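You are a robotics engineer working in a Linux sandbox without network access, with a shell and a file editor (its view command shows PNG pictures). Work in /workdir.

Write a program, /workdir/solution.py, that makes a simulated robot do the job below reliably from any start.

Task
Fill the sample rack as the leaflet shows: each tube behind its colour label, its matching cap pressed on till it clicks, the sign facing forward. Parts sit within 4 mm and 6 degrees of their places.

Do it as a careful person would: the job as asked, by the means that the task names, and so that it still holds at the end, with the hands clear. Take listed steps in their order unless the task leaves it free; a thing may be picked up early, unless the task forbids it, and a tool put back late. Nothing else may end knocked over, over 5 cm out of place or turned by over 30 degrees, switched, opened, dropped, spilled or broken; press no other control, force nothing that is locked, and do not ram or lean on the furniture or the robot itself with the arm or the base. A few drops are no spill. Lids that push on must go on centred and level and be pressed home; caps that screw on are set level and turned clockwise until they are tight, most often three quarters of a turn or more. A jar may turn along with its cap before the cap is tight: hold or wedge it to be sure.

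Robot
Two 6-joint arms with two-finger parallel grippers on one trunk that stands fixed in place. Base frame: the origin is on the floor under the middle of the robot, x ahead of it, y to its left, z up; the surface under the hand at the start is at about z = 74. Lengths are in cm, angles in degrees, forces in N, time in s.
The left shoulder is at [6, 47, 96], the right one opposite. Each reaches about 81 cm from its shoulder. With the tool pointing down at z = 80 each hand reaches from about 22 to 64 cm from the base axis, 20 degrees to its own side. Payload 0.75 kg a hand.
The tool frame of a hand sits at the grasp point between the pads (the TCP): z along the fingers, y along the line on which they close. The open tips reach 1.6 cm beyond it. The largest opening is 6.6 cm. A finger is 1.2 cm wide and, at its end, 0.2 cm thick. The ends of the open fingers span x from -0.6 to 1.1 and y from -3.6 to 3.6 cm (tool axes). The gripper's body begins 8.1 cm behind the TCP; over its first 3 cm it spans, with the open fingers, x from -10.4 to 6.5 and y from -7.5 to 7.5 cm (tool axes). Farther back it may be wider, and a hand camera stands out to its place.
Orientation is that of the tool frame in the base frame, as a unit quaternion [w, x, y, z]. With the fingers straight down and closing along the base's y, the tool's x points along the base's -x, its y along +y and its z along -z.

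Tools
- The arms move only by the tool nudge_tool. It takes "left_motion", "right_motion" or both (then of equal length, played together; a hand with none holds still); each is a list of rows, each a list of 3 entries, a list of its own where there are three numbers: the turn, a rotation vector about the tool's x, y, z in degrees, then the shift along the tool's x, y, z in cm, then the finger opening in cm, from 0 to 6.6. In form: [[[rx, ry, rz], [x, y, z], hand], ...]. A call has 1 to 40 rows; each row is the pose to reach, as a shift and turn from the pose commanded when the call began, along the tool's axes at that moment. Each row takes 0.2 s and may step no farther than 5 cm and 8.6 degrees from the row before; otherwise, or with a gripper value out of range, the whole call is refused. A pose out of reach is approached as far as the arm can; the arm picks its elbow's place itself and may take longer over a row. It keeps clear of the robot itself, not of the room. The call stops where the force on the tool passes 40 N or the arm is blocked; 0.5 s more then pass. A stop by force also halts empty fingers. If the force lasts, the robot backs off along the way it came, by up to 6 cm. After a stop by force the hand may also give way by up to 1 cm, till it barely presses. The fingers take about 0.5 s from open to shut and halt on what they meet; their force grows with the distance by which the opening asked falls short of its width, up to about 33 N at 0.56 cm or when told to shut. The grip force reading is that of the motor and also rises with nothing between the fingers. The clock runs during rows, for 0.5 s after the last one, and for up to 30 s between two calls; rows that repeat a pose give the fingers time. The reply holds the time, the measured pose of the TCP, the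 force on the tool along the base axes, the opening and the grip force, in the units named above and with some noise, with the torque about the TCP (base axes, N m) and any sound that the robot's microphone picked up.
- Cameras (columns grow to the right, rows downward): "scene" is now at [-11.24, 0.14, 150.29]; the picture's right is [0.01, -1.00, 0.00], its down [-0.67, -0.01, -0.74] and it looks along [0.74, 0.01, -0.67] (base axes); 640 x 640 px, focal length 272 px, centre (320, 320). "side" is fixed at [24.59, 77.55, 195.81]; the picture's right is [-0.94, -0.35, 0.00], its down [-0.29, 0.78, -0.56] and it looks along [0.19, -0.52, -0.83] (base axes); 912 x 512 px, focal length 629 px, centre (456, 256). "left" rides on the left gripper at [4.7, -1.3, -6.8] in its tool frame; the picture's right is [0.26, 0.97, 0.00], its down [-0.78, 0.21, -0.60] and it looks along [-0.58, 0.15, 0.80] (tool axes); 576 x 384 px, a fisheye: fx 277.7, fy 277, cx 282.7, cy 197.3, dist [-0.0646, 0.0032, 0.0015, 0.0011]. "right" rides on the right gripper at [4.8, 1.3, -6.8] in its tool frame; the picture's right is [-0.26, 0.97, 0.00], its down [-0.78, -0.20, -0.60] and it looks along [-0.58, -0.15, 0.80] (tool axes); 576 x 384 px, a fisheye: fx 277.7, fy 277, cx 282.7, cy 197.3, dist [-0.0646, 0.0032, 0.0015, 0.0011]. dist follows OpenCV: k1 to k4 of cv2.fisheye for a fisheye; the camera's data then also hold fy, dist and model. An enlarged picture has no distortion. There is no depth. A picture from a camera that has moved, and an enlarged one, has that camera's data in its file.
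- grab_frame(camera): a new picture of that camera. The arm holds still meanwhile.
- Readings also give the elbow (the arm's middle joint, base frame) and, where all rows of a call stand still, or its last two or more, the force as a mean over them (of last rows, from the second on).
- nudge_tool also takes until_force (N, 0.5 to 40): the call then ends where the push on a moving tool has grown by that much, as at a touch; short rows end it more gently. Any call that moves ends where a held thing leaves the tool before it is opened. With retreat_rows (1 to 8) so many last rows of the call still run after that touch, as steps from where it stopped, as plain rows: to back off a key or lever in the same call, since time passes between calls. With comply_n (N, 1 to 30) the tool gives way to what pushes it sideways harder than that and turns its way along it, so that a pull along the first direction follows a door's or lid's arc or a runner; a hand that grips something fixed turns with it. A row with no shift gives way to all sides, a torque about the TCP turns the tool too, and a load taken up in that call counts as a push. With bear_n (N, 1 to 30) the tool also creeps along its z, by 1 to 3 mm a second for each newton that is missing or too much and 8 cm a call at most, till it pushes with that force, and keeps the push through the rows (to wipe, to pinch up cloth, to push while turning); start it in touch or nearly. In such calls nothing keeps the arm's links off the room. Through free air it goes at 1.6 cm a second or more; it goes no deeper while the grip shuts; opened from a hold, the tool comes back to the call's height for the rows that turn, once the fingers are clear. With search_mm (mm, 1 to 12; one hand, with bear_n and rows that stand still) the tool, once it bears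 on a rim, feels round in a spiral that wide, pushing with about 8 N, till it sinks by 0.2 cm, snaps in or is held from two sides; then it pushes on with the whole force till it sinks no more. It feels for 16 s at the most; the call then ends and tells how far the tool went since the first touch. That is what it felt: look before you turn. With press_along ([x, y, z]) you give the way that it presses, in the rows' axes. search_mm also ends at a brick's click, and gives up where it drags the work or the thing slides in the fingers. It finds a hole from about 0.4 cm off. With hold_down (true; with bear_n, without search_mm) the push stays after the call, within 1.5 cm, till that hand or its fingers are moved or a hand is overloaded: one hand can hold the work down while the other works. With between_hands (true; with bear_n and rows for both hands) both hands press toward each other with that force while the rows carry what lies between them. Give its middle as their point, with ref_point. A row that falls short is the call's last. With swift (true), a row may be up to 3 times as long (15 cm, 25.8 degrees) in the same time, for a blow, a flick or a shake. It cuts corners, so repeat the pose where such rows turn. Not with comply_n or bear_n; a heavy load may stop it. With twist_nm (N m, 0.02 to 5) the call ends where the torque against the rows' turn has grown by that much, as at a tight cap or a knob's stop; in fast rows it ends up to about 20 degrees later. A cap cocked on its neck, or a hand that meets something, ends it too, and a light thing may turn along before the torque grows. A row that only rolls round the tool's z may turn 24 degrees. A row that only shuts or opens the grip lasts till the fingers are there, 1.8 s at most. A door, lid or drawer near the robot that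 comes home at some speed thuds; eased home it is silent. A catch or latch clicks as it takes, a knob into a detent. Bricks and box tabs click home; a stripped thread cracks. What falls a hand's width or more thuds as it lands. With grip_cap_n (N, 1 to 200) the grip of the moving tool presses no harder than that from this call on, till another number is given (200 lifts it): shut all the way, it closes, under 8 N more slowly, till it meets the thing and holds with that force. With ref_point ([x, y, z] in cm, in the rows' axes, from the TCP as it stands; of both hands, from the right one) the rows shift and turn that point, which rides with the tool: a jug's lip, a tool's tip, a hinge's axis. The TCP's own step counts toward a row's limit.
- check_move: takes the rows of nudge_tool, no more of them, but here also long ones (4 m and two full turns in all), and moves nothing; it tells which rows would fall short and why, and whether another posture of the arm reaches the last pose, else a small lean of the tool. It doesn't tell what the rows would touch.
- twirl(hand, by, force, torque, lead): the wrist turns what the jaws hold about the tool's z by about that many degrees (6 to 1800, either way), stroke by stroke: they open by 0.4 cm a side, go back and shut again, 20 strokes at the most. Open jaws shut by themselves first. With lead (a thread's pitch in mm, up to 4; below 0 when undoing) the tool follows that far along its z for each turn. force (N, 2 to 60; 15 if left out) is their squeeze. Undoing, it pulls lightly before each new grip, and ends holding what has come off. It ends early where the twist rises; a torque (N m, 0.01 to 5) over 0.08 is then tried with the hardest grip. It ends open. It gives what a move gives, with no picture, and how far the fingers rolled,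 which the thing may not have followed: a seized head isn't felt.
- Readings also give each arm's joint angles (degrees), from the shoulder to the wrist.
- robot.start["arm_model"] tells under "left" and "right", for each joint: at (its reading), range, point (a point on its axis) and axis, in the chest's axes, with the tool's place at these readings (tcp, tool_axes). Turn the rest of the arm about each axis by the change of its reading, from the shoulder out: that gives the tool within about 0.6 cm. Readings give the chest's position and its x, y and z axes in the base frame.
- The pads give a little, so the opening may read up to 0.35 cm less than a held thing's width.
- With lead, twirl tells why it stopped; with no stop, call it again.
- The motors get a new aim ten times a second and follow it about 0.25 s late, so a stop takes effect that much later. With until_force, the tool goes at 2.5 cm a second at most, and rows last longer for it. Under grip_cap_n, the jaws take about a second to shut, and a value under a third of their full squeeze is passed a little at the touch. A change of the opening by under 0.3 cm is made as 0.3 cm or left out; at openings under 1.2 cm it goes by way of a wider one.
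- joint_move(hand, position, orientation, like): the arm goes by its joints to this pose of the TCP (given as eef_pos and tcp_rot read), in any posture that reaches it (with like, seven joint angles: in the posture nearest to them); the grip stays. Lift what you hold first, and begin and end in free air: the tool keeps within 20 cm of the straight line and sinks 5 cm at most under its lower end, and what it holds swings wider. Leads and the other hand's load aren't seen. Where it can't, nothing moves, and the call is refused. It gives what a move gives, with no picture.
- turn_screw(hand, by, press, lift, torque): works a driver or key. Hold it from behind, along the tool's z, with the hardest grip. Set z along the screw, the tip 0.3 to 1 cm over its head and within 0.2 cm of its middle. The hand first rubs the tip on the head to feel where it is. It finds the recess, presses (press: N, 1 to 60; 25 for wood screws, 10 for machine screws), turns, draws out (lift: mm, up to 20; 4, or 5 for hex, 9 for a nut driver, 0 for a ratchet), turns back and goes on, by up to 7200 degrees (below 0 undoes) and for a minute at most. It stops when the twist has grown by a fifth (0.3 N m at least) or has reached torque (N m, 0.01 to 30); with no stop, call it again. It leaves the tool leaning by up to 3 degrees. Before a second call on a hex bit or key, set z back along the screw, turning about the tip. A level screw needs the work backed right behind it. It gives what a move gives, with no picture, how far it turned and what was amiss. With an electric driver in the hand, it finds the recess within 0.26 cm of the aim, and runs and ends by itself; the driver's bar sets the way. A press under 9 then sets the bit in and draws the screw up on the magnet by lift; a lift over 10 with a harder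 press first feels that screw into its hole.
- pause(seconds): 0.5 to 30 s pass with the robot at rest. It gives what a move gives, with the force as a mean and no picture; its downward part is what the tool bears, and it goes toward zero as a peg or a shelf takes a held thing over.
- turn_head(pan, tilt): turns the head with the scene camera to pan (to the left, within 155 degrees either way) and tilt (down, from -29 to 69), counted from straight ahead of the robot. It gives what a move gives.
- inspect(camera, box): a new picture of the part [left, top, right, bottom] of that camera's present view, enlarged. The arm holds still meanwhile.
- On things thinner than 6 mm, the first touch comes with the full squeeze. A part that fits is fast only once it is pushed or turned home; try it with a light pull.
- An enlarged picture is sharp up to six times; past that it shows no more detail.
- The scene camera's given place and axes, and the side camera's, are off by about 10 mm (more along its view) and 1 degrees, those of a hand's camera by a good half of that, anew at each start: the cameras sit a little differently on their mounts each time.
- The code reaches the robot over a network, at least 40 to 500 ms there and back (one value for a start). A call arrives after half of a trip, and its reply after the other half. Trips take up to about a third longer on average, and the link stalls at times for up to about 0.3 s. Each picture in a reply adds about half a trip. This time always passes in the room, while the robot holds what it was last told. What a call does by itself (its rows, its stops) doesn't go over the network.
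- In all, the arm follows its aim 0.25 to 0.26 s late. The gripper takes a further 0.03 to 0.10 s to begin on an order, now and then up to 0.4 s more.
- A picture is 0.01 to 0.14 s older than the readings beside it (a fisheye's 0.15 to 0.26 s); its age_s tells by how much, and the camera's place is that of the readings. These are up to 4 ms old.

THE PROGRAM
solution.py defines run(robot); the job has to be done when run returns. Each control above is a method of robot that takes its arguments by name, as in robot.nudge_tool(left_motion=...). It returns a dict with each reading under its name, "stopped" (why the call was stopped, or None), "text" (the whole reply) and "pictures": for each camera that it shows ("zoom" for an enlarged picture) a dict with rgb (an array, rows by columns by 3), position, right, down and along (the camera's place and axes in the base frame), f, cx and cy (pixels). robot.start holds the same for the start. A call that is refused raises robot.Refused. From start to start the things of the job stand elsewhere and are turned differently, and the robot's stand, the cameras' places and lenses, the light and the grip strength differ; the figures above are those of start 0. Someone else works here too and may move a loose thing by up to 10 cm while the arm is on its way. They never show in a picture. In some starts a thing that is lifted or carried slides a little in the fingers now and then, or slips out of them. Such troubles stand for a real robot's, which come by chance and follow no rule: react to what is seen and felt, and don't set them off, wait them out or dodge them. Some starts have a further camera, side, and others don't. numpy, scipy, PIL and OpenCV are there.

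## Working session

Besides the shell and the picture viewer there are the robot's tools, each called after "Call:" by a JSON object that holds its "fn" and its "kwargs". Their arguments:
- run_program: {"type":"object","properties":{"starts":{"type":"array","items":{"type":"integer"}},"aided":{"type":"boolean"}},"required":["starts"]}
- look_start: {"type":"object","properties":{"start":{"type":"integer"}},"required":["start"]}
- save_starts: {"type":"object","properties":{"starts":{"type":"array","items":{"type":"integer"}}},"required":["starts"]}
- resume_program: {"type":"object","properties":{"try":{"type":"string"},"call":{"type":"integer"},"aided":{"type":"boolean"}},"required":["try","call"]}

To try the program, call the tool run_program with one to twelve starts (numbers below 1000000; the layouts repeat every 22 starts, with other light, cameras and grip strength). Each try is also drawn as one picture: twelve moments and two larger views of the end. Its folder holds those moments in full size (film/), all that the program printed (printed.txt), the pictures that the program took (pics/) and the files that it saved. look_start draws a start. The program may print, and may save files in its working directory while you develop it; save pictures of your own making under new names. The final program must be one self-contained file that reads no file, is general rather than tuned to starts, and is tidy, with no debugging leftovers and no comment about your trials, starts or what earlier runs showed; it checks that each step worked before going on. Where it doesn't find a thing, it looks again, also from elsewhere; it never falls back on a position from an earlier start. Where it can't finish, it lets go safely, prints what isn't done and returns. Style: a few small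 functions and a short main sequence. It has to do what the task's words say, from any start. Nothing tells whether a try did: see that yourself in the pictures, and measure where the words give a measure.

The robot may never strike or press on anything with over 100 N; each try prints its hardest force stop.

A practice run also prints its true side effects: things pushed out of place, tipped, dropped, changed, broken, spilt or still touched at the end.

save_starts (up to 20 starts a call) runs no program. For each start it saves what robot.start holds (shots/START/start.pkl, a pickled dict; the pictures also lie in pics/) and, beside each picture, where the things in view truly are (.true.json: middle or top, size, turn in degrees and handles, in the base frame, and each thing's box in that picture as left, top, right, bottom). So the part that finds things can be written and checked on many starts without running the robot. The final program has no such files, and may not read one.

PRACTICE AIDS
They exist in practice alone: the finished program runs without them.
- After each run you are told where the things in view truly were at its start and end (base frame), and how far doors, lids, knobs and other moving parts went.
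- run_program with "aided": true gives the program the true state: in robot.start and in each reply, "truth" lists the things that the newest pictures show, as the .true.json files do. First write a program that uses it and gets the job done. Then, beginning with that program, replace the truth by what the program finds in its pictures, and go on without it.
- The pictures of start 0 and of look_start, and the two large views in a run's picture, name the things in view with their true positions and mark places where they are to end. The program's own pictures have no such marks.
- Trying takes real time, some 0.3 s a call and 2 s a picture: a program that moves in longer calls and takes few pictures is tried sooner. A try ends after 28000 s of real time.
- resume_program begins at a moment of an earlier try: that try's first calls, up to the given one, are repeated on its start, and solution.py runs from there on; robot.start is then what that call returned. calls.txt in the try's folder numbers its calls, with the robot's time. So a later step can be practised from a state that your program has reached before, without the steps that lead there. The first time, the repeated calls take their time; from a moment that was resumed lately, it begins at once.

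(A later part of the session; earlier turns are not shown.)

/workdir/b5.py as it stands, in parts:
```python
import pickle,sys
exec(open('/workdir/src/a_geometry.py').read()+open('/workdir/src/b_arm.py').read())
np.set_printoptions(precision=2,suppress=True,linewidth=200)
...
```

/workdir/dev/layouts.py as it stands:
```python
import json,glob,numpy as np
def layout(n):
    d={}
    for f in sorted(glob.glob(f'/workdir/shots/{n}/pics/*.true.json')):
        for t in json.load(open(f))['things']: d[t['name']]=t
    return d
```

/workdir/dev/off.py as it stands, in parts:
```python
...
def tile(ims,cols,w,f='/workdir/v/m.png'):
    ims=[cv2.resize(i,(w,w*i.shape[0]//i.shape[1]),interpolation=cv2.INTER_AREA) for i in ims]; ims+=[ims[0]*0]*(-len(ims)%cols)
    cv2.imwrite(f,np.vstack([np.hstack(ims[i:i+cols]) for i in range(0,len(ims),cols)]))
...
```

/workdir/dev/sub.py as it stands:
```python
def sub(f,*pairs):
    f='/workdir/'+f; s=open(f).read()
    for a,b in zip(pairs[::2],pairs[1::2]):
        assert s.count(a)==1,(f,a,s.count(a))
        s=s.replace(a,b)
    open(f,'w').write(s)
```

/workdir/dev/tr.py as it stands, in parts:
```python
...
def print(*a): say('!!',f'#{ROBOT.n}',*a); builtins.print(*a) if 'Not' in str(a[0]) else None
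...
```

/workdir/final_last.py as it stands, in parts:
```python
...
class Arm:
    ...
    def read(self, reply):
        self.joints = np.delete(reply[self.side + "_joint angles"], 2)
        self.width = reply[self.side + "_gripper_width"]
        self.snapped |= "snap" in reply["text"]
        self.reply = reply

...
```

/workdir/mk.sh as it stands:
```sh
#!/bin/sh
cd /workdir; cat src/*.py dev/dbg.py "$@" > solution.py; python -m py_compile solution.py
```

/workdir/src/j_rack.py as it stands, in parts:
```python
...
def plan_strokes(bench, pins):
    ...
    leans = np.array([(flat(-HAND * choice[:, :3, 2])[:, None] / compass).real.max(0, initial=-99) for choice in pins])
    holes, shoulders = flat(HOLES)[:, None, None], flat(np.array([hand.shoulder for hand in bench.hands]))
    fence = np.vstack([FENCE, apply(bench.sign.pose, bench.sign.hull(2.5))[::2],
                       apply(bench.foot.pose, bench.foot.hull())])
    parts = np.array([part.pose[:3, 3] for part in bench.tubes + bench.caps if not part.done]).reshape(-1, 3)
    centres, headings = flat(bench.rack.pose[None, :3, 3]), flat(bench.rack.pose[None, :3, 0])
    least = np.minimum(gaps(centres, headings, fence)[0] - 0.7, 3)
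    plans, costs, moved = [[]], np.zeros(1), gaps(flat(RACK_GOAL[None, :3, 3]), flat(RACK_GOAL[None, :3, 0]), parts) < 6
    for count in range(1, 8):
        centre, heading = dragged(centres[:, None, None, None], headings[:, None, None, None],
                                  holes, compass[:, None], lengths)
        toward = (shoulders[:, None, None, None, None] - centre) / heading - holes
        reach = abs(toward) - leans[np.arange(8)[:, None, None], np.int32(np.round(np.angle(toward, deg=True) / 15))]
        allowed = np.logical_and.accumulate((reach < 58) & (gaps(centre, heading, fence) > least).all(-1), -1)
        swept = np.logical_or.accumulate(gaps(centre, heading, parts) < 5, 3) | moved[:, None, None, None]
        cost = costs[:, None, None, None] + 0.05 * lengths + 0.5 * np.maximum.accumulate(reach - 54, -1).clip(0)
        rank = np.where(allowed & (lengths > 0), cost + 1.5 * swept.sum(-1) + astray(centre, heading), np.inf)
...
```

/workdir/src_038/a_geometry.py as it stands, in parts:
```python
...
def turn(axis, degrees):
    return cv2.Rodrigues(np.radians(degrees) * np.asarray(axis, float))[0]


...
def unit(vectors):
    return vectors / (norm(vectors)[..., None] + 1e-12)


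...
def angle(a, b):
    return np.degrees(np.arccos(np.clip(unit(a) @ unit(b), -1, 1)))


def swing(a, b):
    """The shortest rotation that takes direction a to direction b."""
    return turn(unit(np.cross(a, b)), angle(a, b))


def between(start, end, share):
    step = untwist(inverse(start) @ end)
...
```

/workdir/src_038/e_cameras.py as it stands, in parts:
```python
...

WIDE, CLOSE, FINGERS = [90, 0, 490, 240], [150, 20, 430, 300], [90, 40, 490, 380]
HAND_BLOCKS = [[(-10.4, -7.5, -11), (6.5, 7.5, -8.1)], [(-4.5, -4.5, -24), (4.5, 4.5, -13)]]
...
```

```bash
cd /workdir && grep -n 'swing\|CLOSE' dev/tr.py dev/dbg.py dev/off.py; python - <<'EOF'
exec(open('dev/sub.py').read())
sub('src/a_geometry.py','''def swing(a, b):
    """The shortest rotation that takes direction a to direction b."""
    return turn(unit(np.cross(a, b)), angle(a, b))


''','')
sub('src/e_cameras.py','WIDE, CLOSE, FINGERS = [90, 0, 490, 240], [150, 20, 430, 300], [90, 40, 490, 380]','WIDE, FINGERS = [90, 0, 490, 240], [90, 40, 490, 380]')
sub('src/j_rack.py','for count in range(1, 8):','for _ in range(7):')
EOF
./final.sh; rm -rf src_039; cp -r src src_039
```

```text
1498 lines, 0 over 120
```

Call:
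{"fn": "run_program", "kwargs": {"starts": [67,68,69,70,71,72,73,74,75,76]}}

```text
start 67: the program ran to its end; ended at 1287 s after 889 calls; force stops 0; side effects: none; picture: runs/039_start67/film.png
truly, at the start (base frame, cm): sample rack middle [62.4, 6.0, 79.9], turned 6.0 degrees; black button tube middle [58.9, 35.0, 78.8], turned -91.0 degrees; red button tube middle [53.6, -18.2, 78.8], turned 65.0 degrees; blue button tube middle [51.4, 26.6, 78.8], turned -124.0 degrees; yellow button tube middle [63.4, -24.9, 78.8], turned -62.0 degrees; green button tube middle [61.0, 28.4, 78.8], turned -84.0 degrees; pink button tube middle [59.6, -39.1, 78.8], turned -111.0 degrees; orange button tube middle [52.9, 20.9, 78.8], turned -63.0 degrees; purple button tube middle [52.2, -31.5, 78.8], turned -112.0 degrees; header sign middle [68.6, 32.2, 79.2], turned -79.0 degrees; black tube cap middle [35.9, -23.9, 75.0], turned 125.0 degrees; red tube cap middle [51.3, 33.6, 75.0], turned -43.0 degrees; blue tube cap middle [37.6, -40.9, 75.0], turned 122.0 degrees; yellow tube cap middle [34.5, 12.2, 75.0], turned -77.0 degrees; green tube cap middle [32.8, -10.3, 75.0], turned 106.0 degrees; pink tube cap middle [43.6, 23.8, 75.0], turned -61.0 degrees
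truly, at the end (base frame, cm): sample rack middle [34.7, -0.9, 79.9], turned -86.0 degrees; black button tube middle [29.4, 10.1, 79.8], turned -77.0 degrees; red button tube middle [29.8, 3.7, 79.8], turned 60.0 degrees; blue button tube middle [30.4, -2.8, 79.8], turned -98.0 degrees; yellow button tube middle [30.8, -9.3, 79.8], turned -52.0 degrees; green button tube middle [36.0, 7.4, 83.0], turned -53.0 degrees; pink button tube middle [36.5, 0.9, 83.0], turned -94.0 degrees; orange button tube middle [36.9, -5.7, 83.0], turned -5.0 degrees; purple button tube middle [37.5, -12.2, 83.0], turned -119.0 degrees; header sign middle [41.0, -0.4, 88.7], turned -86.0 degrees; black tube cap middle [29.4, 10.1, 84.4], turned 64.0 degrees; red tube cap middle [29.8, 3.7, 84.4], turned -52.0 degrees; blue tube cap middle [30.4, -2.8, 84.4], turned 122.0 degrees; yellow tube cap middle [30.8, -9.3, 84.4], turned -166.0 degrees; green tube cap middle [36.0, 7.4, 87.6], turned 66.0 degrees; pink tube cap middle [36.5, 0.9, 87.6], turned -108.0 degrees
the green cap has been moved
the pink cap has been moved
the orange cap has been moved
The rack is filled.

start 68: the program ran to its end; ended at 1455 s after 859 calls; force stops 0; side effects: none; picture: runs/039_start68/film.png
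truly, at the start (base frame, cm): sample rack middle [58.0, 10.0, 79.9], turned -95.0 degrees; black button tube middle [52.2, 49.6, 78.8], turned -55.0 degrees; red button tube middle [41.4, -2.2, 78.8], turned -120.0 degrees; blue button tube middle [52.1, 38.1, 78.8], turned -64.0 degrees; yellow button tube middle [63.0, -13.3, 78.8], turned -127.0 degrees; green button tube middle [51.8, 44.1, 78.8], turned -81.0 degrees; pink button tube middle [58.8, -35.9, 78.8], turned -54.0 degrees; orange button tube middle [51.9, 32.5, 78.8], turned -82.0 degrees; purple button tube middle [54.5, -9.3, 78.8], turned -103.0 degrees; header sign middle [63.1, 41.5, 79.2], turned -60.0 degrees; black tube cap middle [52.7, -16.6, 75.0], turned 122.0 degrees; red tube cap middle [39.1, 44.8, 75.0], turned -167.0 degrees; blue tube cap middle [40.0, -34.3, 75.0], turned -139.0 degrees; yellow tube cap middle [35.2, 21.1, 75.0], turned -66.0 degrees; green tube cap middle [45.4, -9.7, 75.0], turned 57.0 degrees; pink tube cap middle [44.6, 25.0, 75.0], turned -43.0 degrees
truly, at the end (base frame, cm): sample rack middle [36.1, 0.1, 79.9], turned -89.0 degrees; black button tube middle [31.3, 11.4, 79.8], turned -70.0 degrees; red button tube middle [31.5, 4.9, 79.8], turned -168.0 degrees; blue button tube middle [31.6, -1.6, 79.8], turned -57.0 degrees; yellow button tube middle [31.7, -8.1, 79.8], turned -138.0 degrees; green button tube middle [37.9, 8.3, 83.0], turned -144.0 degrees; pink button tube middle [38.0, 1.8, 83.0], turned -30.0 degrees; orange button tube middle [38.1, -4.8, 83.0], turned -139.0 degrees; purple button tube middle [38.2, -11.3, 83.0], turned -33.0 degrees; header sign middle [42.4, 0.3, 88.7], turned -89.0 degrees; black tube cap middle [31.3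, 11.4, 84.4], turned 97.0 degrees; red tube cap middle [31.5, 4.9, 84.4], turned -166.0 degrees; blue tube cap middle [31.6, -1.6, 84.4], turned 167.0 degrees; yellow tube cap middle [31.7, -8.1, 84.4], turned -136.0 degrees; green tube cap middle [37.9, 8.3, 87.6], turned -92.0 degrees; pink tube cap middle [38.0, 1.8, 87.6], turned -1.0 degrees
The rack is filled.

start 69: the program ran to its end; ended at 1174 s after 804 calls; force stops 0; side effects: none; picture: runs/039_start69/film.png
truly, at the start (base frame, cm): sample rack middle [61.9, -9.2, 79.9], turned -99.0 degrees; black button tube middle [56.8, 30.2, 78.8], turned 147.0 degrees; red button tube middle [46.6, -24.4, 78.8], turned -110.0 degrees; blue button tube middle [61.3, 20.0, 78.8], turned -88.0 degrees; yellow button tube middle [54.5, -31.4, 78.8], turned -88.0 degrees; green button tube middle [53.4, 23.6, 78.8], turned -55.0 degrees; pink button tube middle [52.6, -47.3, 78.8], turned -88.0 degrees; orange button tube middle [62.1, 11.6, 78.8], turned -85.0 degrees; purple button tube middle [63.6, -39.0, 78.8], turned -94.0 degrees; header sign middle [72.8, 18.2, 79.2], turned -76.0 degrees; black tube cap middle [51.6, -40.4, 75.0], turned 111.0 degrees; red tube cap middle [35.4, 12.9, 75.0], turned 21.0 degrees; blue tube cap middle [37.2, -45.8, 75.0], turned -147.0 degrees; yellow tube cap middle [39.2, -0.6, 75.0], turned -73.0 degrees; green tube cap middle [43.9, -32.0, 75.0], turned 60.0 degrees; pink tube cap middle [44.4, 20.4, 75.0], turned -41.0 degrees
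truly, at the end (base frame, cm): sample rack middle [35.6, -2.0, 79.9], turned -90.0 degrees; black button tube middle [31.1, 9.4, 79.8], turned 154.0 degrees; red button tube middle [31.2, 2.9, 79.8], turned 158.0 degrees; blue button tube middle [31.2, -3.5, 79.8], turned -68.0 degrees; yellow button tube middle [31.1, -10.1, 79.8], turned -79.0 degrees; green button tube middle [37.5, 6.1, 83.0], turned -79.0 degrees; pink button tube middle [37.5, -0.3, 83.0], turned -79.0 degrees; orange button tube middle [37.6, -6.8, 83.0], turned -34.0 degrees; purple button tube middle [37.7, -13.3, 83.0], turned -78.0 degrees; header sign middle [41.9, -1.8, 88.7], turned -90.0 degrees; black tube cap middle [31.1, 9.4, 84.4], turned 102.0 degrees; red tube cap middle [31.2, 2.9, 84.4], turned 73.0 degrees; blue tube cap middle [31.2, -3.5, 84.4], turned -46.0 degrees; yellow tube cap middle [31.1, -10.1, 84.4], turned -58.0 degrees; green tube cap middle [37.5, 6.1, 87.6], turned 48.0 degrees; pink tube cap middle [37.5, -0.3, 87.6], turned -20.0 degrees
the yellow cap is not where it was
The rack is filled.

start 70: the program ran to its end; ended at 2793 s after 1468 calls; force stops 0; side effects: none; picture: runs/039_start70/film.png
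truly, at the start (base frame, cm): sample rack middle [62.2, 14.3, 79.9], turned 2.0 degrees; black button tube middle [60.5, 42.1, 78.8], turned -57.0 degrees; red button tube middle [63.4, -14.9, 78.8], turned -90.0 degrees; blue button tube middle [43.3, 23.7, 78.8], turned -71.0 degrees; yellow button tube middle [59.3, -28.9, 78.8], turned 52.0 degrees; green button tube middle [59.8, 36.7, 78.8], turned -110.0 degrees; pink button tube middle [58.5, -17.9, 78.8], turned -97.0 degrees; orange button tube middle [41.2, 17.0, 78.8], turned -67.0 degrees; purple button tube middle [42.4, -4.9, 78.8], turned -125.0 degrees; header sign middle [73.4, 34.5, 79.2], turned -122.0 degrees; black tube cap middle [58.0, -12.5, 75.0], turned 75.0 degrees; red tube cap middle [39.2, 30.1, 75.0], turned -3.0 degrees; blue tube cap middle [34.8, -20.2, 75.0], turned 54.0 degrees; yellow tube cap middle [48.9, 26.1, 75.0], turned -120.0 degrees; green tube cap middle [32.1, -0.9, 75.0], turned 60.0 degrees; pink tube cap middle [50.7, 34.7, 75.0], turned -88.0 degrees
truly, at the end (base frame, cm): sample rack middle [37.4, -1.2, 79.9], turned -94.0 degrees; black button tube middle [60.5, 42.1, 78.8], turned -57.0 degrees; red button tube middle [63.4, -14.9, 78.8], turned -90.0 degrees; blue button tube middle [54.9, 51.4, 78.8], turned -32.0 degrees; yellow button tube middle [59.3, -28.9, 78.8], turned 52.0 degrees; green button tube middle [41.7, 13.4, 82.1], turned 177.0 degrees; pink button tube middle [39.5, 0.3, 83.0], turned -105.0 degrees; orange button tube middle [38.9, -6.2, 83.0], turned -77.0 degrees; purple button tube middle [38.4, -12.7, 83.0], turned -145.0 degrees; header sign middle [73.4, 34.5, 79.2], turned -122.0 degrees; black tube cap middle [55.9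, -51.5, 75.0], turned 55.0 degrees; red tube cap middle [39.2, 30.1, 75.0], turned -3.0 degrees; blue tube cap middle [30.1, -27.8, 75.0], turned 65.0 degrees; yellow tube cap middle [48.9, 26.1, 75.0], turned -120.0 degrees; green tube cap middle [44.1, -29.0, 75.0], turned 156.0 degrees; pink tube cap middle [50.7, 34.7, 75.0], turned -88.0 degrees
the green cap does not go home
the green cap does not go home
the green cap does not go home
the green cap does not go home
the green cap does not go home
the green cap does not go home
the green cap does not go home
the green cap does not go home
Not done: black tube, red tube, blue tube, yellow tube, green cap, pink cap, orange cap, purple cap, black cap, red cap, blue cap, yellow cap, sign

start 71: the program ran to its end; ended at 1345 s after 755 calls; force stops 0; side effects: none; picture: runs/039_start71/film.png
truly, at the start (base frame, cm): sample rack middle [61.9, -10.8, 79.9], turned -101.0 degrees; black button tube middle [58.2, 34.7, 78.8], turned -61.0 degrees; red button tube middle [64.0, -34.2, 78.8], turned -90.0 degrees; blue button tube middle [52.4, 18.9, 78.8], turned -94.0 degrees; yellow button tube middle [62.4, -44.9, 78.8], turned -54.0 degrees; green button tube middle [57.3, 27.6, 78.8], turned -112.0 degrees; pink button tube middle [61.7, -54.8, 78.8], turned -108.0 degrees; orange button tube middle [46.4, 5.8, 78.8], turned -98.0 degrees; purple button tube middle [54.1, -37.0, 78.8], turned -56.0 degrees; header sign middle [64.0, 15.3, 79.2], turned -51.0 degrees; black tube cap middle [48.4, -37.1, 75.0], turned 105.0 degrees; red tube cap middle [37.5, 23.5, 75.0], turned -23.0 degrees; blue tube cap middle [36.1, -48.4, 75.0], turned 153.0 degrees; yellow tube cap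 middle [32.6, 1.2, 75.0], turned -59.0 degrees; green tube cap middle [47.2, -25.5, 75.0], turned 71.0 degrees; pink tube cap middle [47.4, 20.5, 75.0], turned -97.0 degrees
truly, at the end (base frame, cm): sample rack middle [36.8, -1.5, 79.9], turned -89.0 degrees; black button tube middle [32.0, 9.8, 79.8], turned -57.0 degrees; red button tube middle [32.1, 3.4, 79.8], turned -68.0 degrees; blue button tube middle [32.4, -3.1, 79.8], turned -78.0 degrees; yellow button tube middle [32.4, -9.7, 79.8], turned -23.0 degrees; green button tube middle [38.4, 6.7, 83.0], turned -55.0 degrees; pink button tube middle [38.6, 0.2, 83.0], turned -69.0 degrees; orange button tube middle [38.8, -6.3, 83.0], turned -163.0 degrees; purple button tube middle [38.9, -12.8, 83.0], turned -45.0 degrees; header sign middle [43.1, -1.3, 88.7], turned -89.0 degrees; black tube cap middle [32.0, 9.8, 84.4], turned -179.0 degrees; red tube cap middle [32.1, 3.4, 84.4], turned -34.0 degrees; blue tube cap middle [32.4, -3.1, 84.4], turned -103.0 degrees; yellow tube cap middle [32.4, -9.7, 84.4], turned 31.0 degrees; green tube cap middle [38.4, 6.7, 87.6], turned 21.0 degrees; pink tube cap middle [38.6, 0.2, 87.6], turned -86.0 degrees
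The rack is filled.

start 72: the program ran to its end; ended at 1296 s after 857 calls; force stops 0; side effects: none; picture: runs/039_start72/film.png
truly, at the start (base frame, cm): sample rack middle [61.2, -11.1, 79.9], turned -74.0 degrees; black button tube middle [61.7, 27.5, 78.8], turned -119.0 degrees; red button tube middle [45.9, -20.8, 78.8], turned -110.0 degrees; blue button tube middle [61.5, 19.6, 78.8], turned -45.0 degrees; yellow button tube middle [63.1, -35.2, 78.8], turned -126.0 degrees; green button tube middle [51.2, 17.2, 78.8], turned -75.0 degrees; pink button tube middle [52.5, -43.1, 78.8], turned -96.0 degrees; orange button tube middle [53.0, 12.3, 78.8], turned -89.0 degrees; purple button tube middle [52.5, -31.1, 78.8], turned -127.0 degrees; header sign middle [69.4, 17.9, 79.2], turned -110.0 degrees; black tube cap middle [37.9, -27.6, 75.0], turned 134.0 degrees; red tube cap middle [38.6, 21.5, 75.0], turned -37.0 degrees; blue tube cap middle [36.7, -38.7, 75.0], turned -137.0 degrees; yellow tube cap middle [36.1, 7.1, 75.0], turned -66.0 degrees; green tube cap middle [45.1, -33.6, 75.0], turned 64.0 degrees; pink tube cap middle [53.1, 24.1, 75.0], turned -65.0 degrees
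truly, at the end (base frame, cm): sample rack middle [36.7, -2.4, 79.9], turned -90.0 degrees; black button tube middle [32.1, 8.9, 79.8], turned -101.0 degrees; red button tube middle [32.1, 2.5, 79.8], turned -117.0 degrees; blue button tube middle [32.2, -4.0, 79.8], turned -27.0 degrees; yellow button tube middle [32.2, -10.5, 79.8], turned -104.0 degrees; green button tube middle [38.5, 5.7, 83.0], turned -34.0 degrees; pink button tube middle [38.5, -0.8, 83.0], turned -48.0 degrees; orange button tube middle [38.5, -7.2, 83.0], turned -19.0 degrees; purple button tube middle [38.7, -13.7, 83.0], turned -124.0 degrees; header sign middle [42.9, -2.2, 88.7], turned -90.0 degrees; black tube cap middle [32.1, 8.9, 84.4], turned -156.0 degrees; red tube cap middle [32.1, 2.5, 84.4], turned 0.0 degrees; blue tube cap middle [32.2, -4.0, 84.4], turned 165.0 degrees; yellow tube cap middle [32.2, -10.5, 84.4], turned -123.0 degrees; green tube cap middle [38.5, 5.7, 87.6], turned 44.0 degrees; pink tube cap middle [38.5, -0.8, 87.6], turned -105.0 degrees
the hands have seen too little of the rack
The rack is filled.

start 73: the program ran to its end; ended at 1369 s after 762 calls; force stops 0; side effects: none; picture: runs/039_start73/film.png
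truly, at the start (base frame, cm): sample rack middle [54.4, -0.1, 79.9], turned -96.0 degrees; black button tube middle [62.2, 27.5, 78.8], turned -89.0 degrees; red button tube middle [65.6, -22.7, 78.8], turned -66.0 degrees; blue button tube middle [59.7, 32.5, 78.8], turned -76.0 degrees; yellow button tube middle [52.1, -36.1, 78.8], turned 3.0 degrees; green button tube middle [53.4, 29.8, 78.8], turned -119.0 degrees; pink button tube middle [65.0, -31.8, 78.8], turned 16.0 degrees; orange button tube middle [61.6, 22.1, 78.8], turned -118.0 degrees; purple button tube middle [52.5, -29.0, 78.8], turned -114.0 degrees; header sign middle [77.7, 27.5, 79.2], turned -111.0 degrees; black tube cap middle [36.4, -24.4, 75.0], turned 117.0 degrees; red tube cap middle [38.5, 28.9, 75.0], turned -15.0 degrees; blue tube cap middle [57.8, -33.6, 75.0], turned -7.0 degrees; yellow tube cap middle [41.0, 16.0, 75.0], turned -83.0 degrees; green tube cap middle [50.2, -23.2, 75.0], turned 107.0 degrees; pink tube cap middle [47.1, 32.7, 75.0], turned -16.0 degrees
truly, at the end (base frame, cm): sample rack middle [33.9, -2.8, 79.9], turned -93.0 degrees; black button tube middle [30.0, 8.9, 79.8], turned -43.0 degrees; red button tube middle [29.7, 2.3, 79.8], turned -62.0 degrees; blue button tube middle [29.4, -4.1, 79.8], turned -80.0 degrees; yellow button tube middle [29.0, -10.6, 79.8], turned -11.0 degrees; green button tube middle [36.2, 5.3, 83.0], turned -102.0 degrees; pink button tube middle [35.9, -1.2, 83.0], turned 27.0 degrees; orange button tube middle [35.6, -7.7, 83.0], turned -160.0 degrees; purple button tube middle [35.4, -14.2, 83.0], turned -135.0 degrees; header sign middle [40.2, -2.9, 88.7], turned -93.0 degrees; black tube cap middle [30.0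, 8.9, 84.4], turned 67.0 degrees; red tube cap middle [29.7, 2.3, 84.4], turned 6.0 degrees; blue tube cap middle [29.4, -4.1, 84.4], turned 22.0 degrees; yellow tube cap middle [29.0, -10.6, 84.4], turned -34.0 degrees; green tube cap middle [36.2, 5.3, 87.6], turned 119.0 degrees; pink tube cap middle [35.9, -1.2, 87.6], turned -39.0 degrees
The rack is filled.

start 74: the program ran to its end; ended at 1529 s after 862 calls; force stops 0; side effects: none; picture: runs/039_start74/film.png
truly, at the start (base frame, cm): sample rack middle [60.0, -10.4, 79.9], turned -102.0 degrees; black button tube middle [59.3, 24.6, 78.8], turned -80.0 degrees; red button tube middle [63.5, -34.0, 78.8], turned -67.0 degrees; blue button tube middle [58.8, 17.3, 78.8], turned -15.0 degrees; yellow button tube middle [52.5, -44.8, 78.8], turned 134.0 degrees; green button tube middle [52.3, 17.5, 78.8], turned -86.0 degrees; pink button tube middle [63.7, -43.0, 78.8], turned -84.0 degrees; orange button tube middle [51.1, 11.4, 78.8], turned -75.0 degrees; purple button tube middle [58.4, -37.2, 78.8], turned -59.0 degrees; header sign middle [66.7, 19.9, 79.2], turned -96.0 degrees; black tube cap middle [52.7, -30.2, 75.0], turned 109.0 degrees; red tube cap middle [51.1, 28.1, 75.0], turned 8.0 degrees; blue tube cap middle [32.3, -39.3, 75.0], turned -170.0 degrees; yellow tube cap middle [44.8, 2.1, 75.0], turned -118.0 degrees; green tube cap middle [41.5, -22.1, 75.0], turned 47.0 degrees; pink tube cap middle [35.4, 11.9, 75.0], turned -33.0 degrees
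truly, at the end (base frame, cm): sample rack middle [35.6, -2.0, 79.9], turned -87.0 degrees; black button tube middle [30.4, 9.2, 79.8], turned -40.0 degrees; red button tube middle [30.8, 2.7, 79.8], turned -51.0 degrees; blue button tube middle [31.2, -3.8, 79.8], turned 15.0 degrees; yellow button tube middle [31.5, -10.3, 79.8], turned -178.0 degrees; green button tube middle [37.0, 6.3, 83.0], turned -50.0 degrees; pink button tube middle [37.4, -0.2, 83.0], turned -35.0 degrees; orange button tube middle [37.7, -6.7, 83.0], turned 69.0 degrees; purple button tube middle [38.2, -13.3, 83.0], turned -30.0 degrees; header sign middle [41.9, -1.5, 88.7], turned -87.0 degrees; black tube cap middle [30.4, 9.2, 84.4], turned 169.0 degrees; red tube cap middle [30.8, 2.7, 84.4], turned -3.0 degrees; blue tube cap middle [31.2, -3.8, 84.4], turned 120.0 degrees; yellow tube cap middle [31.5, -10.3, 84.4], turned 103.0 degrees; green tube cap middle [37.0, 6.3, 87.6], turned 155.0 degrees; pink tube cap middle [37.4, -0.2, 87.6], turned -34.0 degrees
the pink tube has slid in the fingers
The rack is filled.

start 75: the program ran to its end; ended at 1212 s after 817 calls; force stops 0; side effects: none; picture: runs/039_start75/film.png
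truly, at the start (base frame, cm): sample rack middle [55.4, 1.4, 79.9], turned -94.0 degrees; black button tube middle [58.3, 38.0, 78.8], turned -128.0 degrees; red button tube middle [61.9, -26.5, 78.8], turned 12.0 degrees; blue button tube middle [60.1, 21.5, 78.8], turned -57.0 degrees; yellow button tube middle [62.3, -38.5, 78.8], turned -72.0 degrees; green button tube middle [66.1, 37.1, 78.8], turned -120.0 degrees; pink button tube middle [59.0, -32.8, 78.8], turned -110.0 degrees; orange button tube middle [43.0, 7.2, 78.8], turned -100.0 degrees; purple button tube middle [56.8, -19.5, 78.8], turned -76.0 degrees; header sign middle [77.4, 23.0, 79.2], turned -127.0 degrees; black tube cap middle [56.1, -26.2, 75.0], turned 62.0 degrees; red tube cap middle [45.7, 35.5, 75.0], turned -39.0 degrees; blue tube cap middle [37.6, -33.8, 75.0], turned 80.0 degrees; yellow tube cap middle [34.0, 12.6, 75.0], turned -91.0 degrees; green tube cap middle [42.3, -10.0, 75.0], turned 47.0 degrees; pink tube cap middle [40.4, 22.3, 75.0], turned -115.0 degrees
truly, at the end (base frame, cm): sample rack middle [36.7, -3.1, 79.9], turned -91.0 degrees; black button tube middle [32.4, 8.5, 79.8], turned -125.0 degrees; red button tube middle [32.3, 1.9, 79.8], turned 9.0 degrees; blue button tube middle [32.2, -4.6, 79.8], turned -43.0 degrees; yellow button tube middle [32.1, -11.1, 79.8], turned -49.0 degrees; green button tube middle [38.7, 5.1, 83.0], turned -152.0 degrees; pink button tube middle [38.6, -1.5, 83.0], turned -81.0 degrees; orange button tube middle [38.5, -8.0, 83.0], turned -169.0 degrees; purple button tube middle [38.5, -14.5, 83.0], turned -57.0 degrees; header sign middle [43.1, -3.1, 88.7], turned -91.0 degrees; black tube cap middle [32.4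, 8.5, 84.4], turned 83.0 degrees; red tube cap middle [32.3, 1.9, 84.4], turned -75.0 degrees; blue tube cap middle [32.2, -4.6, 84.4], turned 150.0 degrees; yellow tube cap middle [32.1, -11.1, 84.4], turned -154.0 degrees; green tube cap middle [38.7, 5.1, 87.6], turned 80.0 degrees; pink tube cap middle [38.6, -1.5, 87.6], turned -149.0 degrees
the black tube has been moved
the green cap has been moved
The rack is filled.

start 76: the program ran to its end; ended at 1432 s after 901 calls; force stops 0; side effects: none; picture: runs/039_start76/film.png
truly, at the start (base frame, cm): sample rack middle [60.3, 10.1, 79.9], turned -77.0 degrees; black button tube middle [58.8, 52.9, 78.8], turned -101.0 degrees; red button tube middle [43.4, -4.3, 78.8], turned -77.0 degrees; blue button tube middle [56.5, 36.6, 78.8], turned -87.0 degrees; yellow button tube middle [58.3, -27.0, 78.8], turned -57.0 degrees; green button tube middle [61.8, 45.0, 78.8], turned 106.0 degrees; pink button tube middle [55.0, -33.3, 78.8], turned -94.0 degrees; orange button tube middle [46.7, 21.2, 78.8], turned -87.0 degrees; purple button tube middle [60.8, -15.6, 78.8], turned 77.0 degrees; header sign middle [76.3, 38.8, 79.2], turned -87.0 degrees; black tube cap middle [39.2, -18.0, 75.0], turned 130.0 degrees; red tube cap middle [50.0, 48.8, 75.0], turned 25.0 degrees; blue tube cap middle [38.9, -31.4, 75.0], turned 46.0 degrees; yellow tube cap middle [43.6, 29.6, 75.0], turned -101.0 degrees; green tube cap middle [51.4, -16.8, 75.0], turned 63.0 degrees; pink tube cap middle [44.7, 37.5, 75.0], turned -29.0 degrees
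truly, at the end (base frame, cm): sample rack middle [36.4, -1.6, 79.9], turned -93.0 degrees; black button tube middle [32.4, 10.0, 79.8], turned -128.0 degrees; red button tube middle [32.2, 3.5, 79.8], turned -125.0 degrees; blue button tube middle [31.9, -2.9, 79.8], turned -80.0 degrees; yellow button tube middle [31.5, -9.5, 79.8], turned -47.0 degrees; green button tube middle [38.7, 6.5, 83.0], turned 86.0 degrees; pink button tube middle [38.3, 0.0, 83.0], turned -85.0 degrees; orange button tube middle [38.1, -6.5, 83.0], turned -51.0 degrees; purple button tube middle [37.9, -13.0, 83.0], turned 64.0 degrees; header sign middle [42.7, -1.8, 88.7], turned -93.0 degrees; black tube cap middle [32.4, 10.0, 84.4], turned 51.0 degrees; red tube cap middle [32.2, 3.5, 84.4], turned 45.0 degrees; blue tube cap middle [31.9, -2.9, 84.4], turned -4.0 degrees; yellow tube cap middle [31.5, -9.5, 84.4], turned -78.0 degrees; green tube cap middle [38.7, 6.5, 87.6], turned 11.0 degrees; pink tube cap middle [38.3, 0.0, 87.6], turned -18.0 degrees
the hands have seen too little of the rack
the hands have seen too little of the rack
The rack is filled.
```

View /workdir/runs/039_start70/film.png

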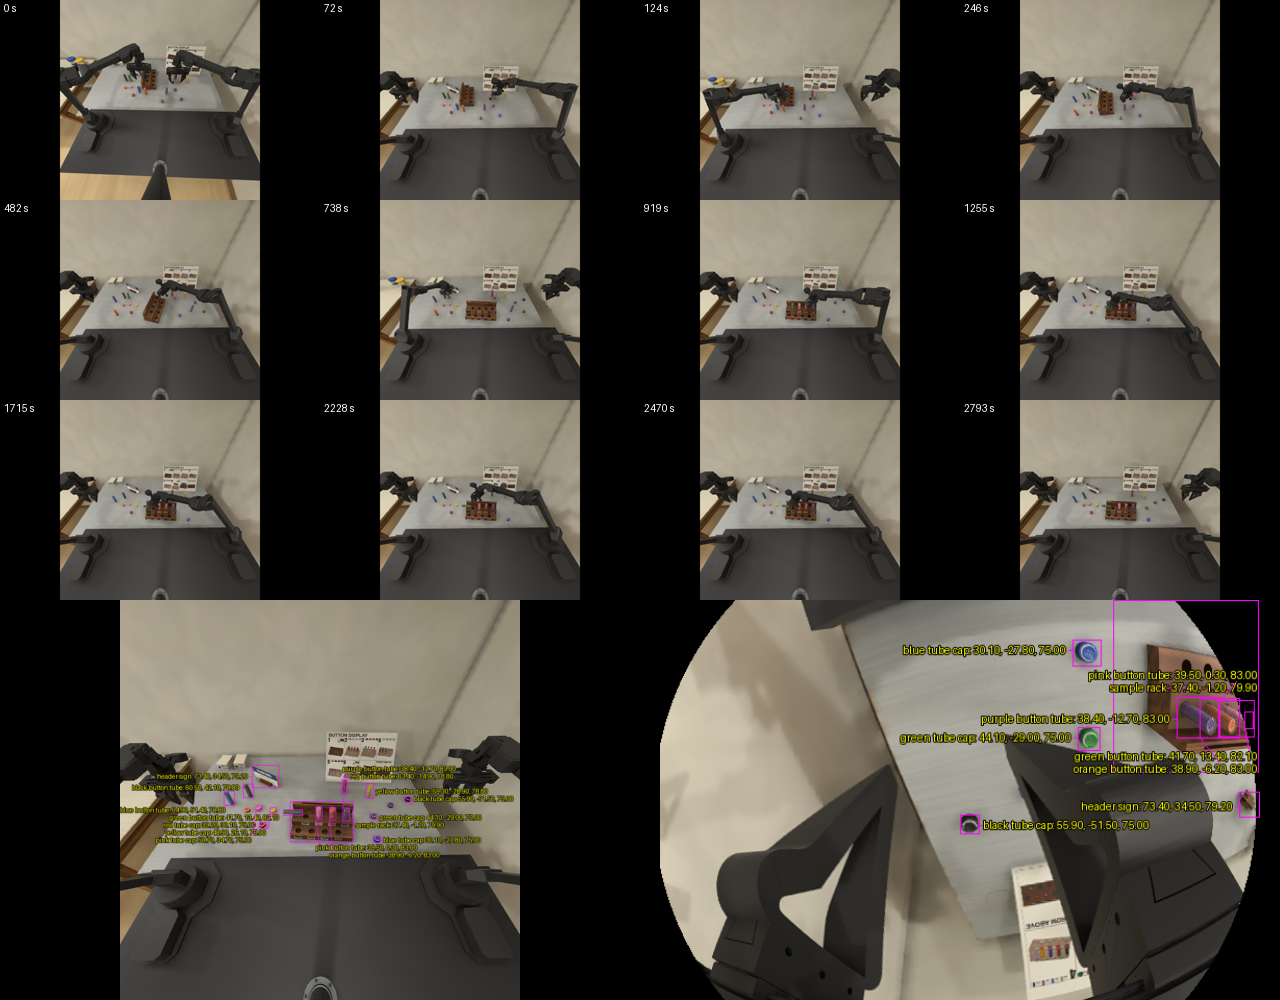

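```bash
cd /workdir/runs/039_start70 && ls && ls pics | wc -l && ls pics | head -20 && head -5 calls.txt && wc -l calls.txt; cat /workdir/res.py; cat /workdir/dev/tr.py | head -70
```

```text
calls.txt
film
film.png
pics
printed.txt
solution.py
546
000_left.json
000_left.png
000_right.json
000_right.png
000_scene.json
000_scene.png
000_side.json
000_side.png
002_scene.json
002_scene.png
010_zoom.json
010_zoom.png
012_zoom.json
012_zoom.png
019_zoom.json
019_zoom.png
022_zoom.json
022_zoom.png
024_zoom.json
024_zoom.png
1 1.4 s turn_head
2 1.9 s grab_frame
3 3.4 s joint_move
4 4.6 s joint_move
5 8.0 s nudge_tool
1468 calls.txt
"""python res.py RUN CALL [extra.py]: builds a solution.py that goes on from that step"""
import sys,pickle,os,base64,zlib
log=pickle.load(open(f'/workdir/runs/{sys.argv[1]}/log.pkl','rb'))
S=next(e['state'] for e in log if e['n']==int(sys.argv[2]) and 'state' in e)
open('/tmp/state.py','w').write(f"import base64,zlib\nSTATE=pickle.loads(zlib.decompress(base64.b64decode({base64.b64encode(zlib.compress(pickle.dumps(S)))!r})))\n")
os.system('/workdir/mk.sh dev/tr.py /tmp/state.py '+' '.join(sys.argv[3:]))
ROBOT=None
def print(*a): say('!!',f'#{ROBOT.n}',*a); builtins.print(*a) if 'Not' in str(a[0]) else None
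def tname(p):
    if p.name=='sign': return 'header sign'
    c,k=p.name.split(); return f'{c} button tube' if k=='tube' else f'{c} tube cap'
def tpose(t): return frame(turn(Z,t['yaw']),[*t['centre'][:2],t['foot_top_z'][0]])
def f2(v): return '['+' '.join(f'{x:.2f}' for x in np.ravel(v))+']'
def true_rel(hand,seat):
    """the held part's true foot relative to the true hole, in the seat's axes"""
    T=ROBOT.truth; t=T.get(tname(hand.load))
    if not t: return ''
    H=apply(tpose(T['sample rack']),hand.load.seat)
    c=np.array(t['centre']); foot=c-(hand.pose@hand.hold)[:3,2]*hand.load.height/2
    return 'true '+f2(seat[:3,:3].T@(foot-H))+f" tilt {t.get('tilt')}"
def trace(tag,*a):
    R=ROBOT; head=f'#{R.n} {tag}'; T=R.truth
    if tag=='step':
        global BENCH; BENCH=a[0]
        LOG[-1]['state']=dump(a[0]); save()
        say(f'#{R.n} ==',a[1].__name__,*[x.name for x in a[2] if hasattr(x,'name')],'play',*[f2((h.play-JOINT_PLAY)[:,1:3]) for h in a[0].hands])
    elif tag=='track':
        if a[0]<.8: say(head,f2(a[0]))
    elif tag=='shown':
        if a[1]<-.2: say(head,a[0].name,f2(a[1]))
    elif tag=='near':
        if a[0]>20: say(head,a[0],f2(a[1]))
    elif tag=='trouble':
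        if not isinstance(a[0],Mishap): say('!! Error',traceback.format_exc())
    elif tag=='seated':
        p,pose,s,seat=a; LOG[-1]['note']=('seated',p.name,pose); t=T.get(tname(p)); say(head,p.name,f2((pose-seat)[:3,3]),f'sup {s:.2f}',t and (t['centre'],t.get('tilt')))
    elif tag=='sign':
        pose,s=a; LOG[-1]['note']=('sign',pose); t=T.get('header sign',{}); say(head,f2(apply(pose,4.75*Z)),f'yaw {bearing(pose[:3,0]):.1f} lean {angle(pose[:3,2],Z):.1f} sup {s:.2f}',t.get('centre'),t.get('yaw'),t.get('tilt'))
    elif tag in('tip','stood','regrip'):
        h,goal=a; t=T.get('header sign',{}); say(head,f2(h.pose[:3,3]-goal[:3,3]) if tag=='tip' else f2((h.pose@h.hold)[:3,3]-goal[:3,3]),h.reply[h.side+'_ft_force'],'w',h.width,t.get('centre'),t.get('yaw'),t.get('tilt'),(h.reply['stopped'] or '')[:70],extra(h.reply)[:60])
    elif tag=='signhold':
        h=a[0]; G=inverse(h.hold); say(head,f2(G[:3,3]),f'lean {angle(G[:3,2],-Z):.1f}')
    elif tag in('hover','in') and a[0].load.name=='sign':
        h,seat=a; seat=seat@shift([10*h.sign,.25,0]); P=inverse(seat)@h.pose@h.hold; t=T.get('header sign',{}); k=T.get('sample rack',{})
        say(head,f2(untwist(P)),'true',f2(apply(inverse(tpose(k)),t['centre'])-SLOT-2.95*Z) if t and k else '',t.get('tilt'),t.get('yaw'),k.get('centre'),k.get('yaw'),h.reply[h.side+'_ft_force'],(h.reply['stopped'] or '')[:70],extra(h.reply)[:60])
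    elif tag=='survey':
        b=a[0]; K=tpose(T['sample rack']) if 'sample rack' in T else b.rack.pose; bad=[]
        for p in b.tubes+b.caps:
            t=T.get(tname(p))
            if t and (norm(p.pose[:2,3]-t['centre'][:2])>2 or (t.get('tilt') or 0)>5): bad.append(f"{p.name} {f2(p.pose[:3,3])} true {t['centre']} tilt {t.get('tilt')}")
        say(head,len(b.views),'rack',f2(b.rack.pose[:2,3]),f'{bearing(b.rack.pose[:3,0]):.1f}','true',f2(K[:2,3]),f'{bearing(K[:3,0]):.0f}',*bad)
    elif tag=='locate':
        p,pose,s=a; t=T.get(tname(p)); LOG[-1]['note']=('locate',p.name,pose)
        say(head,p.name,f2(pose[:2,3]),'moved',f2(pose[:2,3]-p.pose[:2,3]),f'sup {s:.2f}','vs true '+f2(pose[:2,3]-t['centre'][:2]) if t else '')
    elif tag=='hold':
        h,pose,s=a[:3]; LOG[-1]['note']=('hold',h.load.name,h.hold,pose); t=T.get(tname(h.load)); P=h.pose@h.hold; k=shift(GRIPS[h.load.kind][0]*Z); d=untwist(inverse(h.pose@h.first_hold@k)@pose@k)
        say(head,h.side[0],h.load.name,f'tilt {angle(h.hold[:3,2],-Z):.0f} w {h.width}','fit',f2(d[[1,3,5]]),f'sup {s:.2f} gain {a[3]:.1f}','true-mine '+f2(P[:3,:3].T@(t['centre']-apply(P,h.load.height/2*Z)))+f" tilt {t.get('tilt')} vs {angle(P[:3,2],Z):.0f}" if t else '')
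    elif tag=='rack': LOG[-1]['note']=('rack',a[0]); say(head,f2(a[0][:3,3]),f'yaw {bearing(a[0][:3,0]):.1f} lean {angle(a[0][:3,2],Z):.1f} sup {a[1]:.2f}')
    elif tag in('hover','in','press'):
        h,seat=a; seat=frame(seat[:3,:3],[*seat[:2,3],apply(BENCH.rack.pose,h.load.seat)[2]]); P=inverse(seat)@h.pose@h.hold
        say(head,f2(P[:3,3]),f'lean {angle(P[:3,2],Z):.0f}',true_rel(h,seat),h.reply[h.side+'_ft_force'],(h.reply['stopped'] or '')[:70],extra(h.reply)[:60])
    elif tag=='pin':
        h,goal=a; t=T.get('sample rack',{}); say(head,h.side[0],f'tilt {angle(goal[:3,2],-Z):.0f}',f2(h.pose[:3,3]-goal[:3,3]),h.reply[h.side+'_ft_force'],t.get('centre'),t.get('yaw'),t.get('tilt'),(h.reply['stopped'] or '')[:70])
    else: say(head,*[f2(x) if isinstance(x,np.ndarray) else x for x in a])
def dump(b):
    cp=lambda o,*no:pickle.loads(pickle.dumps({k:v for k,v in vars(o).items() if k not in no}))
    return dict(hands=[{**cp(h,'robot','load','reply','body'),'load':h.load and h.load.name} for h in b.hands],head={**cp(b.head,'robot','whole'),'whole':{**b.head.whole,'rgb':[0]*640}},
        things=[cp(t) for t in [b.rack,b.sign,b.foot,*b.tubes,*b.caps]],rest=cp(b,'hands','head','rack','sign','foot','tubes','caps','views','robot'))
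def restore(robot,S):
    b=Bench.__new__(Bench); vars(b).update(S['rest']); b.views=[]; b.robot=robot
    def mk(c,d):
        o=c.__new__(c); vars(o).update(d); return o
    th=[mk(Part if 'kind' in d else Thing,{'doubts':[],**d}) for d in S['things']]; b.rack,b.sign,b.foot=th[:3]; b.tubes,b.caps=th[3:11],th[11:]
    b.head=mk(Head,{**S['head'],'robot':robot}); b.hands=[mk(Hand,{**d,'robot':robot}) for d in S['hands']]
    for h in b.hands:
        h.load=next((t for t in th if t.name==h.load),None); h.body=np.vstack([lattice(k,2.2) for k in HAND_BLOCKS+[h.nominal_mount[:3,3]+np.outer([-1.7,1.7],X+Y+Z)]])
```

```bash
cd /workdir/runs/039_start70 && cat /workdir/dev/off.py; awk '$2>690 && $2<1130 && $4!="nudge_tool"' calls.txt | awk '{printf "%s(%s)%s ", $1,$2,substr($4,1,3)}'; echo; cat pics/010_zoom.json | head -c 600
```

```text
import sys,pickle,types,glob,json,time,warnings; sys.path.insert(0,'/workdir/dev'); warnings.simplefilter('ignore')
from layouts import layout
exec(''.join(open(f).read() for f in sorted(glob.glob('/workdir/src/*.py'))))
np.set_printoptions(precision=2,suppress=True,linewidth=220)
_r=types.SimpleNamespace(start=pickle.load(open('/workdir/shots/0/start.pkl','rb')))
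L,R=Arm(_r,'left'),Arm(_r,'right')
def about(p,R): return shift(p)@frame(R)@shift(-np.array(p))
def load(run,rgb=True):
    """log entries that have a picture (after the start), with rgb and the last readings"""
    run=run if '/' in run else '/workdir/runs/'+run
    log=pickle.load(open(run+'/log.pkl','rb')); files=[f for f in sorted(glob.glob(run+'/pics/*.png'),key=lambda f:int(f.split('/')[-1].split('_')[0])) if '/000_' not in f]
    out=[]; last=log[0]; truth={}
    for e in log:
        if 'left_eef_pos' in e: last=e
        truth={**truth,**{t['name']:t for t in e.get('truth',[])}}
        if e['n'] and e['pictures']:
            f=files[len(out)]; p=dict(next(iter(e['pictures'].values()))); p['rgb']=cv2.imread(f)[...,::-1] if rgb else None
            out.append(dict(pic=p,camera=e['kw'].get('camera'),call=e['call'],box=e['kw'].get('box'),reply=last,truth=truth,n=e['n'],file=f,view=e.get('view'),note=e.get('note')))
    return log,out
def tpose(t): return frame(turn(Z,t['yaw']),[*t['centre'][:2],t['foot_top_z'][0]])
def sketch(v,outline,pose,k=1,col=(0,255,0),im=None):
    if im is None: im=cv2.resize(np.uint8(np.clip(v.rgb[...,::-1]*190,0,255)),None,fx=k,fy=k)
    for u in v.trace(outline,pose,0)[1]: cv2.circle(im,tuple(np.round(((u+.5)*k-.5)*8).astype(int)),6,col,-1,cv2.LINE_AA,3)
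    return im
def tile(ims,cols,w,f='/workdir/v/m.png'):
    ims=[cv2.resize(i,(w,w*i.shape[0]//i.shape[1]),interpolation=cv2.INTER_AREA) for i in ims]; ims+=[ims[0]*0]*(-len(ims)%cols)
    cv2.imwrite(f,np.vstack([np.hstack(ims[i:i+cols]) for i in range(0,len(ims),cols)]))
def V(p):
    if p['pic']['rgb'] is None: p['pic']['rgb']=cv2.imread(p['file'])[...,::-1]
    return View(p['pic'],*p['view'])
def trace(*a): pass
class FakeRobot:
    start=_r.start
    def turn_head(s,**k): pass
    def grab_frame(s,**k): return {'pictures':{'scene':None}}
def fake_bench(n):
    b=Bench(FakeRobot()); d=layout(n); b.rack.pose=tpose(d['sample rack']); b.sign.pose=b.foot.pose=tpose(d['header sign'])
    for p in b.tubes+b.caps:
        c,k=p.name.split(); t=d.get(f'{c} button tube' if k=='tube' else f'{c} tube cap')
        p.pose=shift([*t['centre'][:2],74]) if t else shift([33,50*(1 if c=='orange' else -1),74])
    b.views=[types.SimpleNamespace(layers={BARE:np.ones((9,9),np.float32)},pixels=lambda p:p[:,:2]*0,sees=lambda p:1)]
    return b
def part(name): return Part(*name.split())
def crop(im,v,P,k,half):
    c=((v.pixels(P)+.5)*k).astype(int); im=cv2.copyMakeBorder(im,half,half,half,half,cv2.BORDER_CONSTANT); return im[max(c[1],0):,max(c[0],0):][:2*half,:2*half]
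def at(run,n,cache={}):
    if run not in cache: cache[run]=load(run,False)[1]
    return next(p for p in cache[run] if p['n']==n)
370(691.8)ins 372(695.8)ins 373(697.4)joi 375(700.9)ins 377(705.8)ins 379(709.7)ins 381(713.8)ins 382(715.7)joi 384(721.4)ins 385(723.0)ins 386(723.7)ins 387(724.6)ins 388(725.4)ins 390(730.2)ins 392(733.3)ins 395(739.0)ins 397(743.2)joi 399(746.9)ins 401(749.6)ins 409(769.7)joi 411(774.5)ins 412(775.3)ins 413(776.1)ins 414(776.9)ins 416(782.1)ins 418(785.4)ins 423(794.2)ins 425(798.4)joi 427(801.8)ins 429(804.5)ins 439(827.2)joi 441(832.3)ins 442(833.1)ins 443(834.0)ins 444(834.7)ins 446(839.9)ins 448(843.2)ins 452(850.3)ins 455(858.2)ins 457(860.9)ins 466(881.7)joi 468(887.3)ins 469(888.1)ins 470(888.9)ins 471(889.7)ins 473(893.9)ins 475(897.1)ins 478(902.6)ins 481(908.5)ins 483(911.1)ins 496(939.0)joi 498(943.4)ins 499(944.2)ins 500(945.0)ins 501(945.8)ins 503(951.1)ins 505(955.2)ins 512(967.5)ins 514(971.6)joi 516(977.0)ins 518(979.7)ins 540(1022.8)joi 542(1024.9)ins 544(1027.6)ins 566(1071.0)joi 568(1073.2)ins 570(1075.9)ins 589(1114.1)joi 591(1116.2)ins 593(1118.9)ins 
{"position": [28.06, 32.18, 107.81], "right": [-0.2425, 0.9663, 0.0865], "down": [0.9316, 0.2071, 0.2987], "along": [0.2707, 0.1531, -0.9504], "f": 227.4, "cx": 267.6, "cy": 258.0, "age_s": 0.226}
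```

```bash
cd /workdir && python - <<'EOF'
exec(open('dev/off.py').read())
run='runs/039_start70'
calls=[l.split() for l in open(run+'/calls.txt')]
pc=[int(c[0]) for c in calls if c[3] in('inspect','grab_frame')]
files=[f for f in sorted(glob.glob(run+'/pics/*.png'),key=lambda f:int(f.split('/')[-1].split('_')[0])) if '/000_' not in f]
print(len(pc),len(files))
F=dict(zip(pc,files))
ims=[]
for n in (399,401,411,412,498,499,516,518,542,544,568,570):
    im=cv2.resize(cv2.imread(F[n]),(500,400)); cv2.putText(im,str(n),(5,25),0,0.8,(0,255,255),2); ims.append(im)
tile(ims,4,400)
EOF
```

```text
269 269
```

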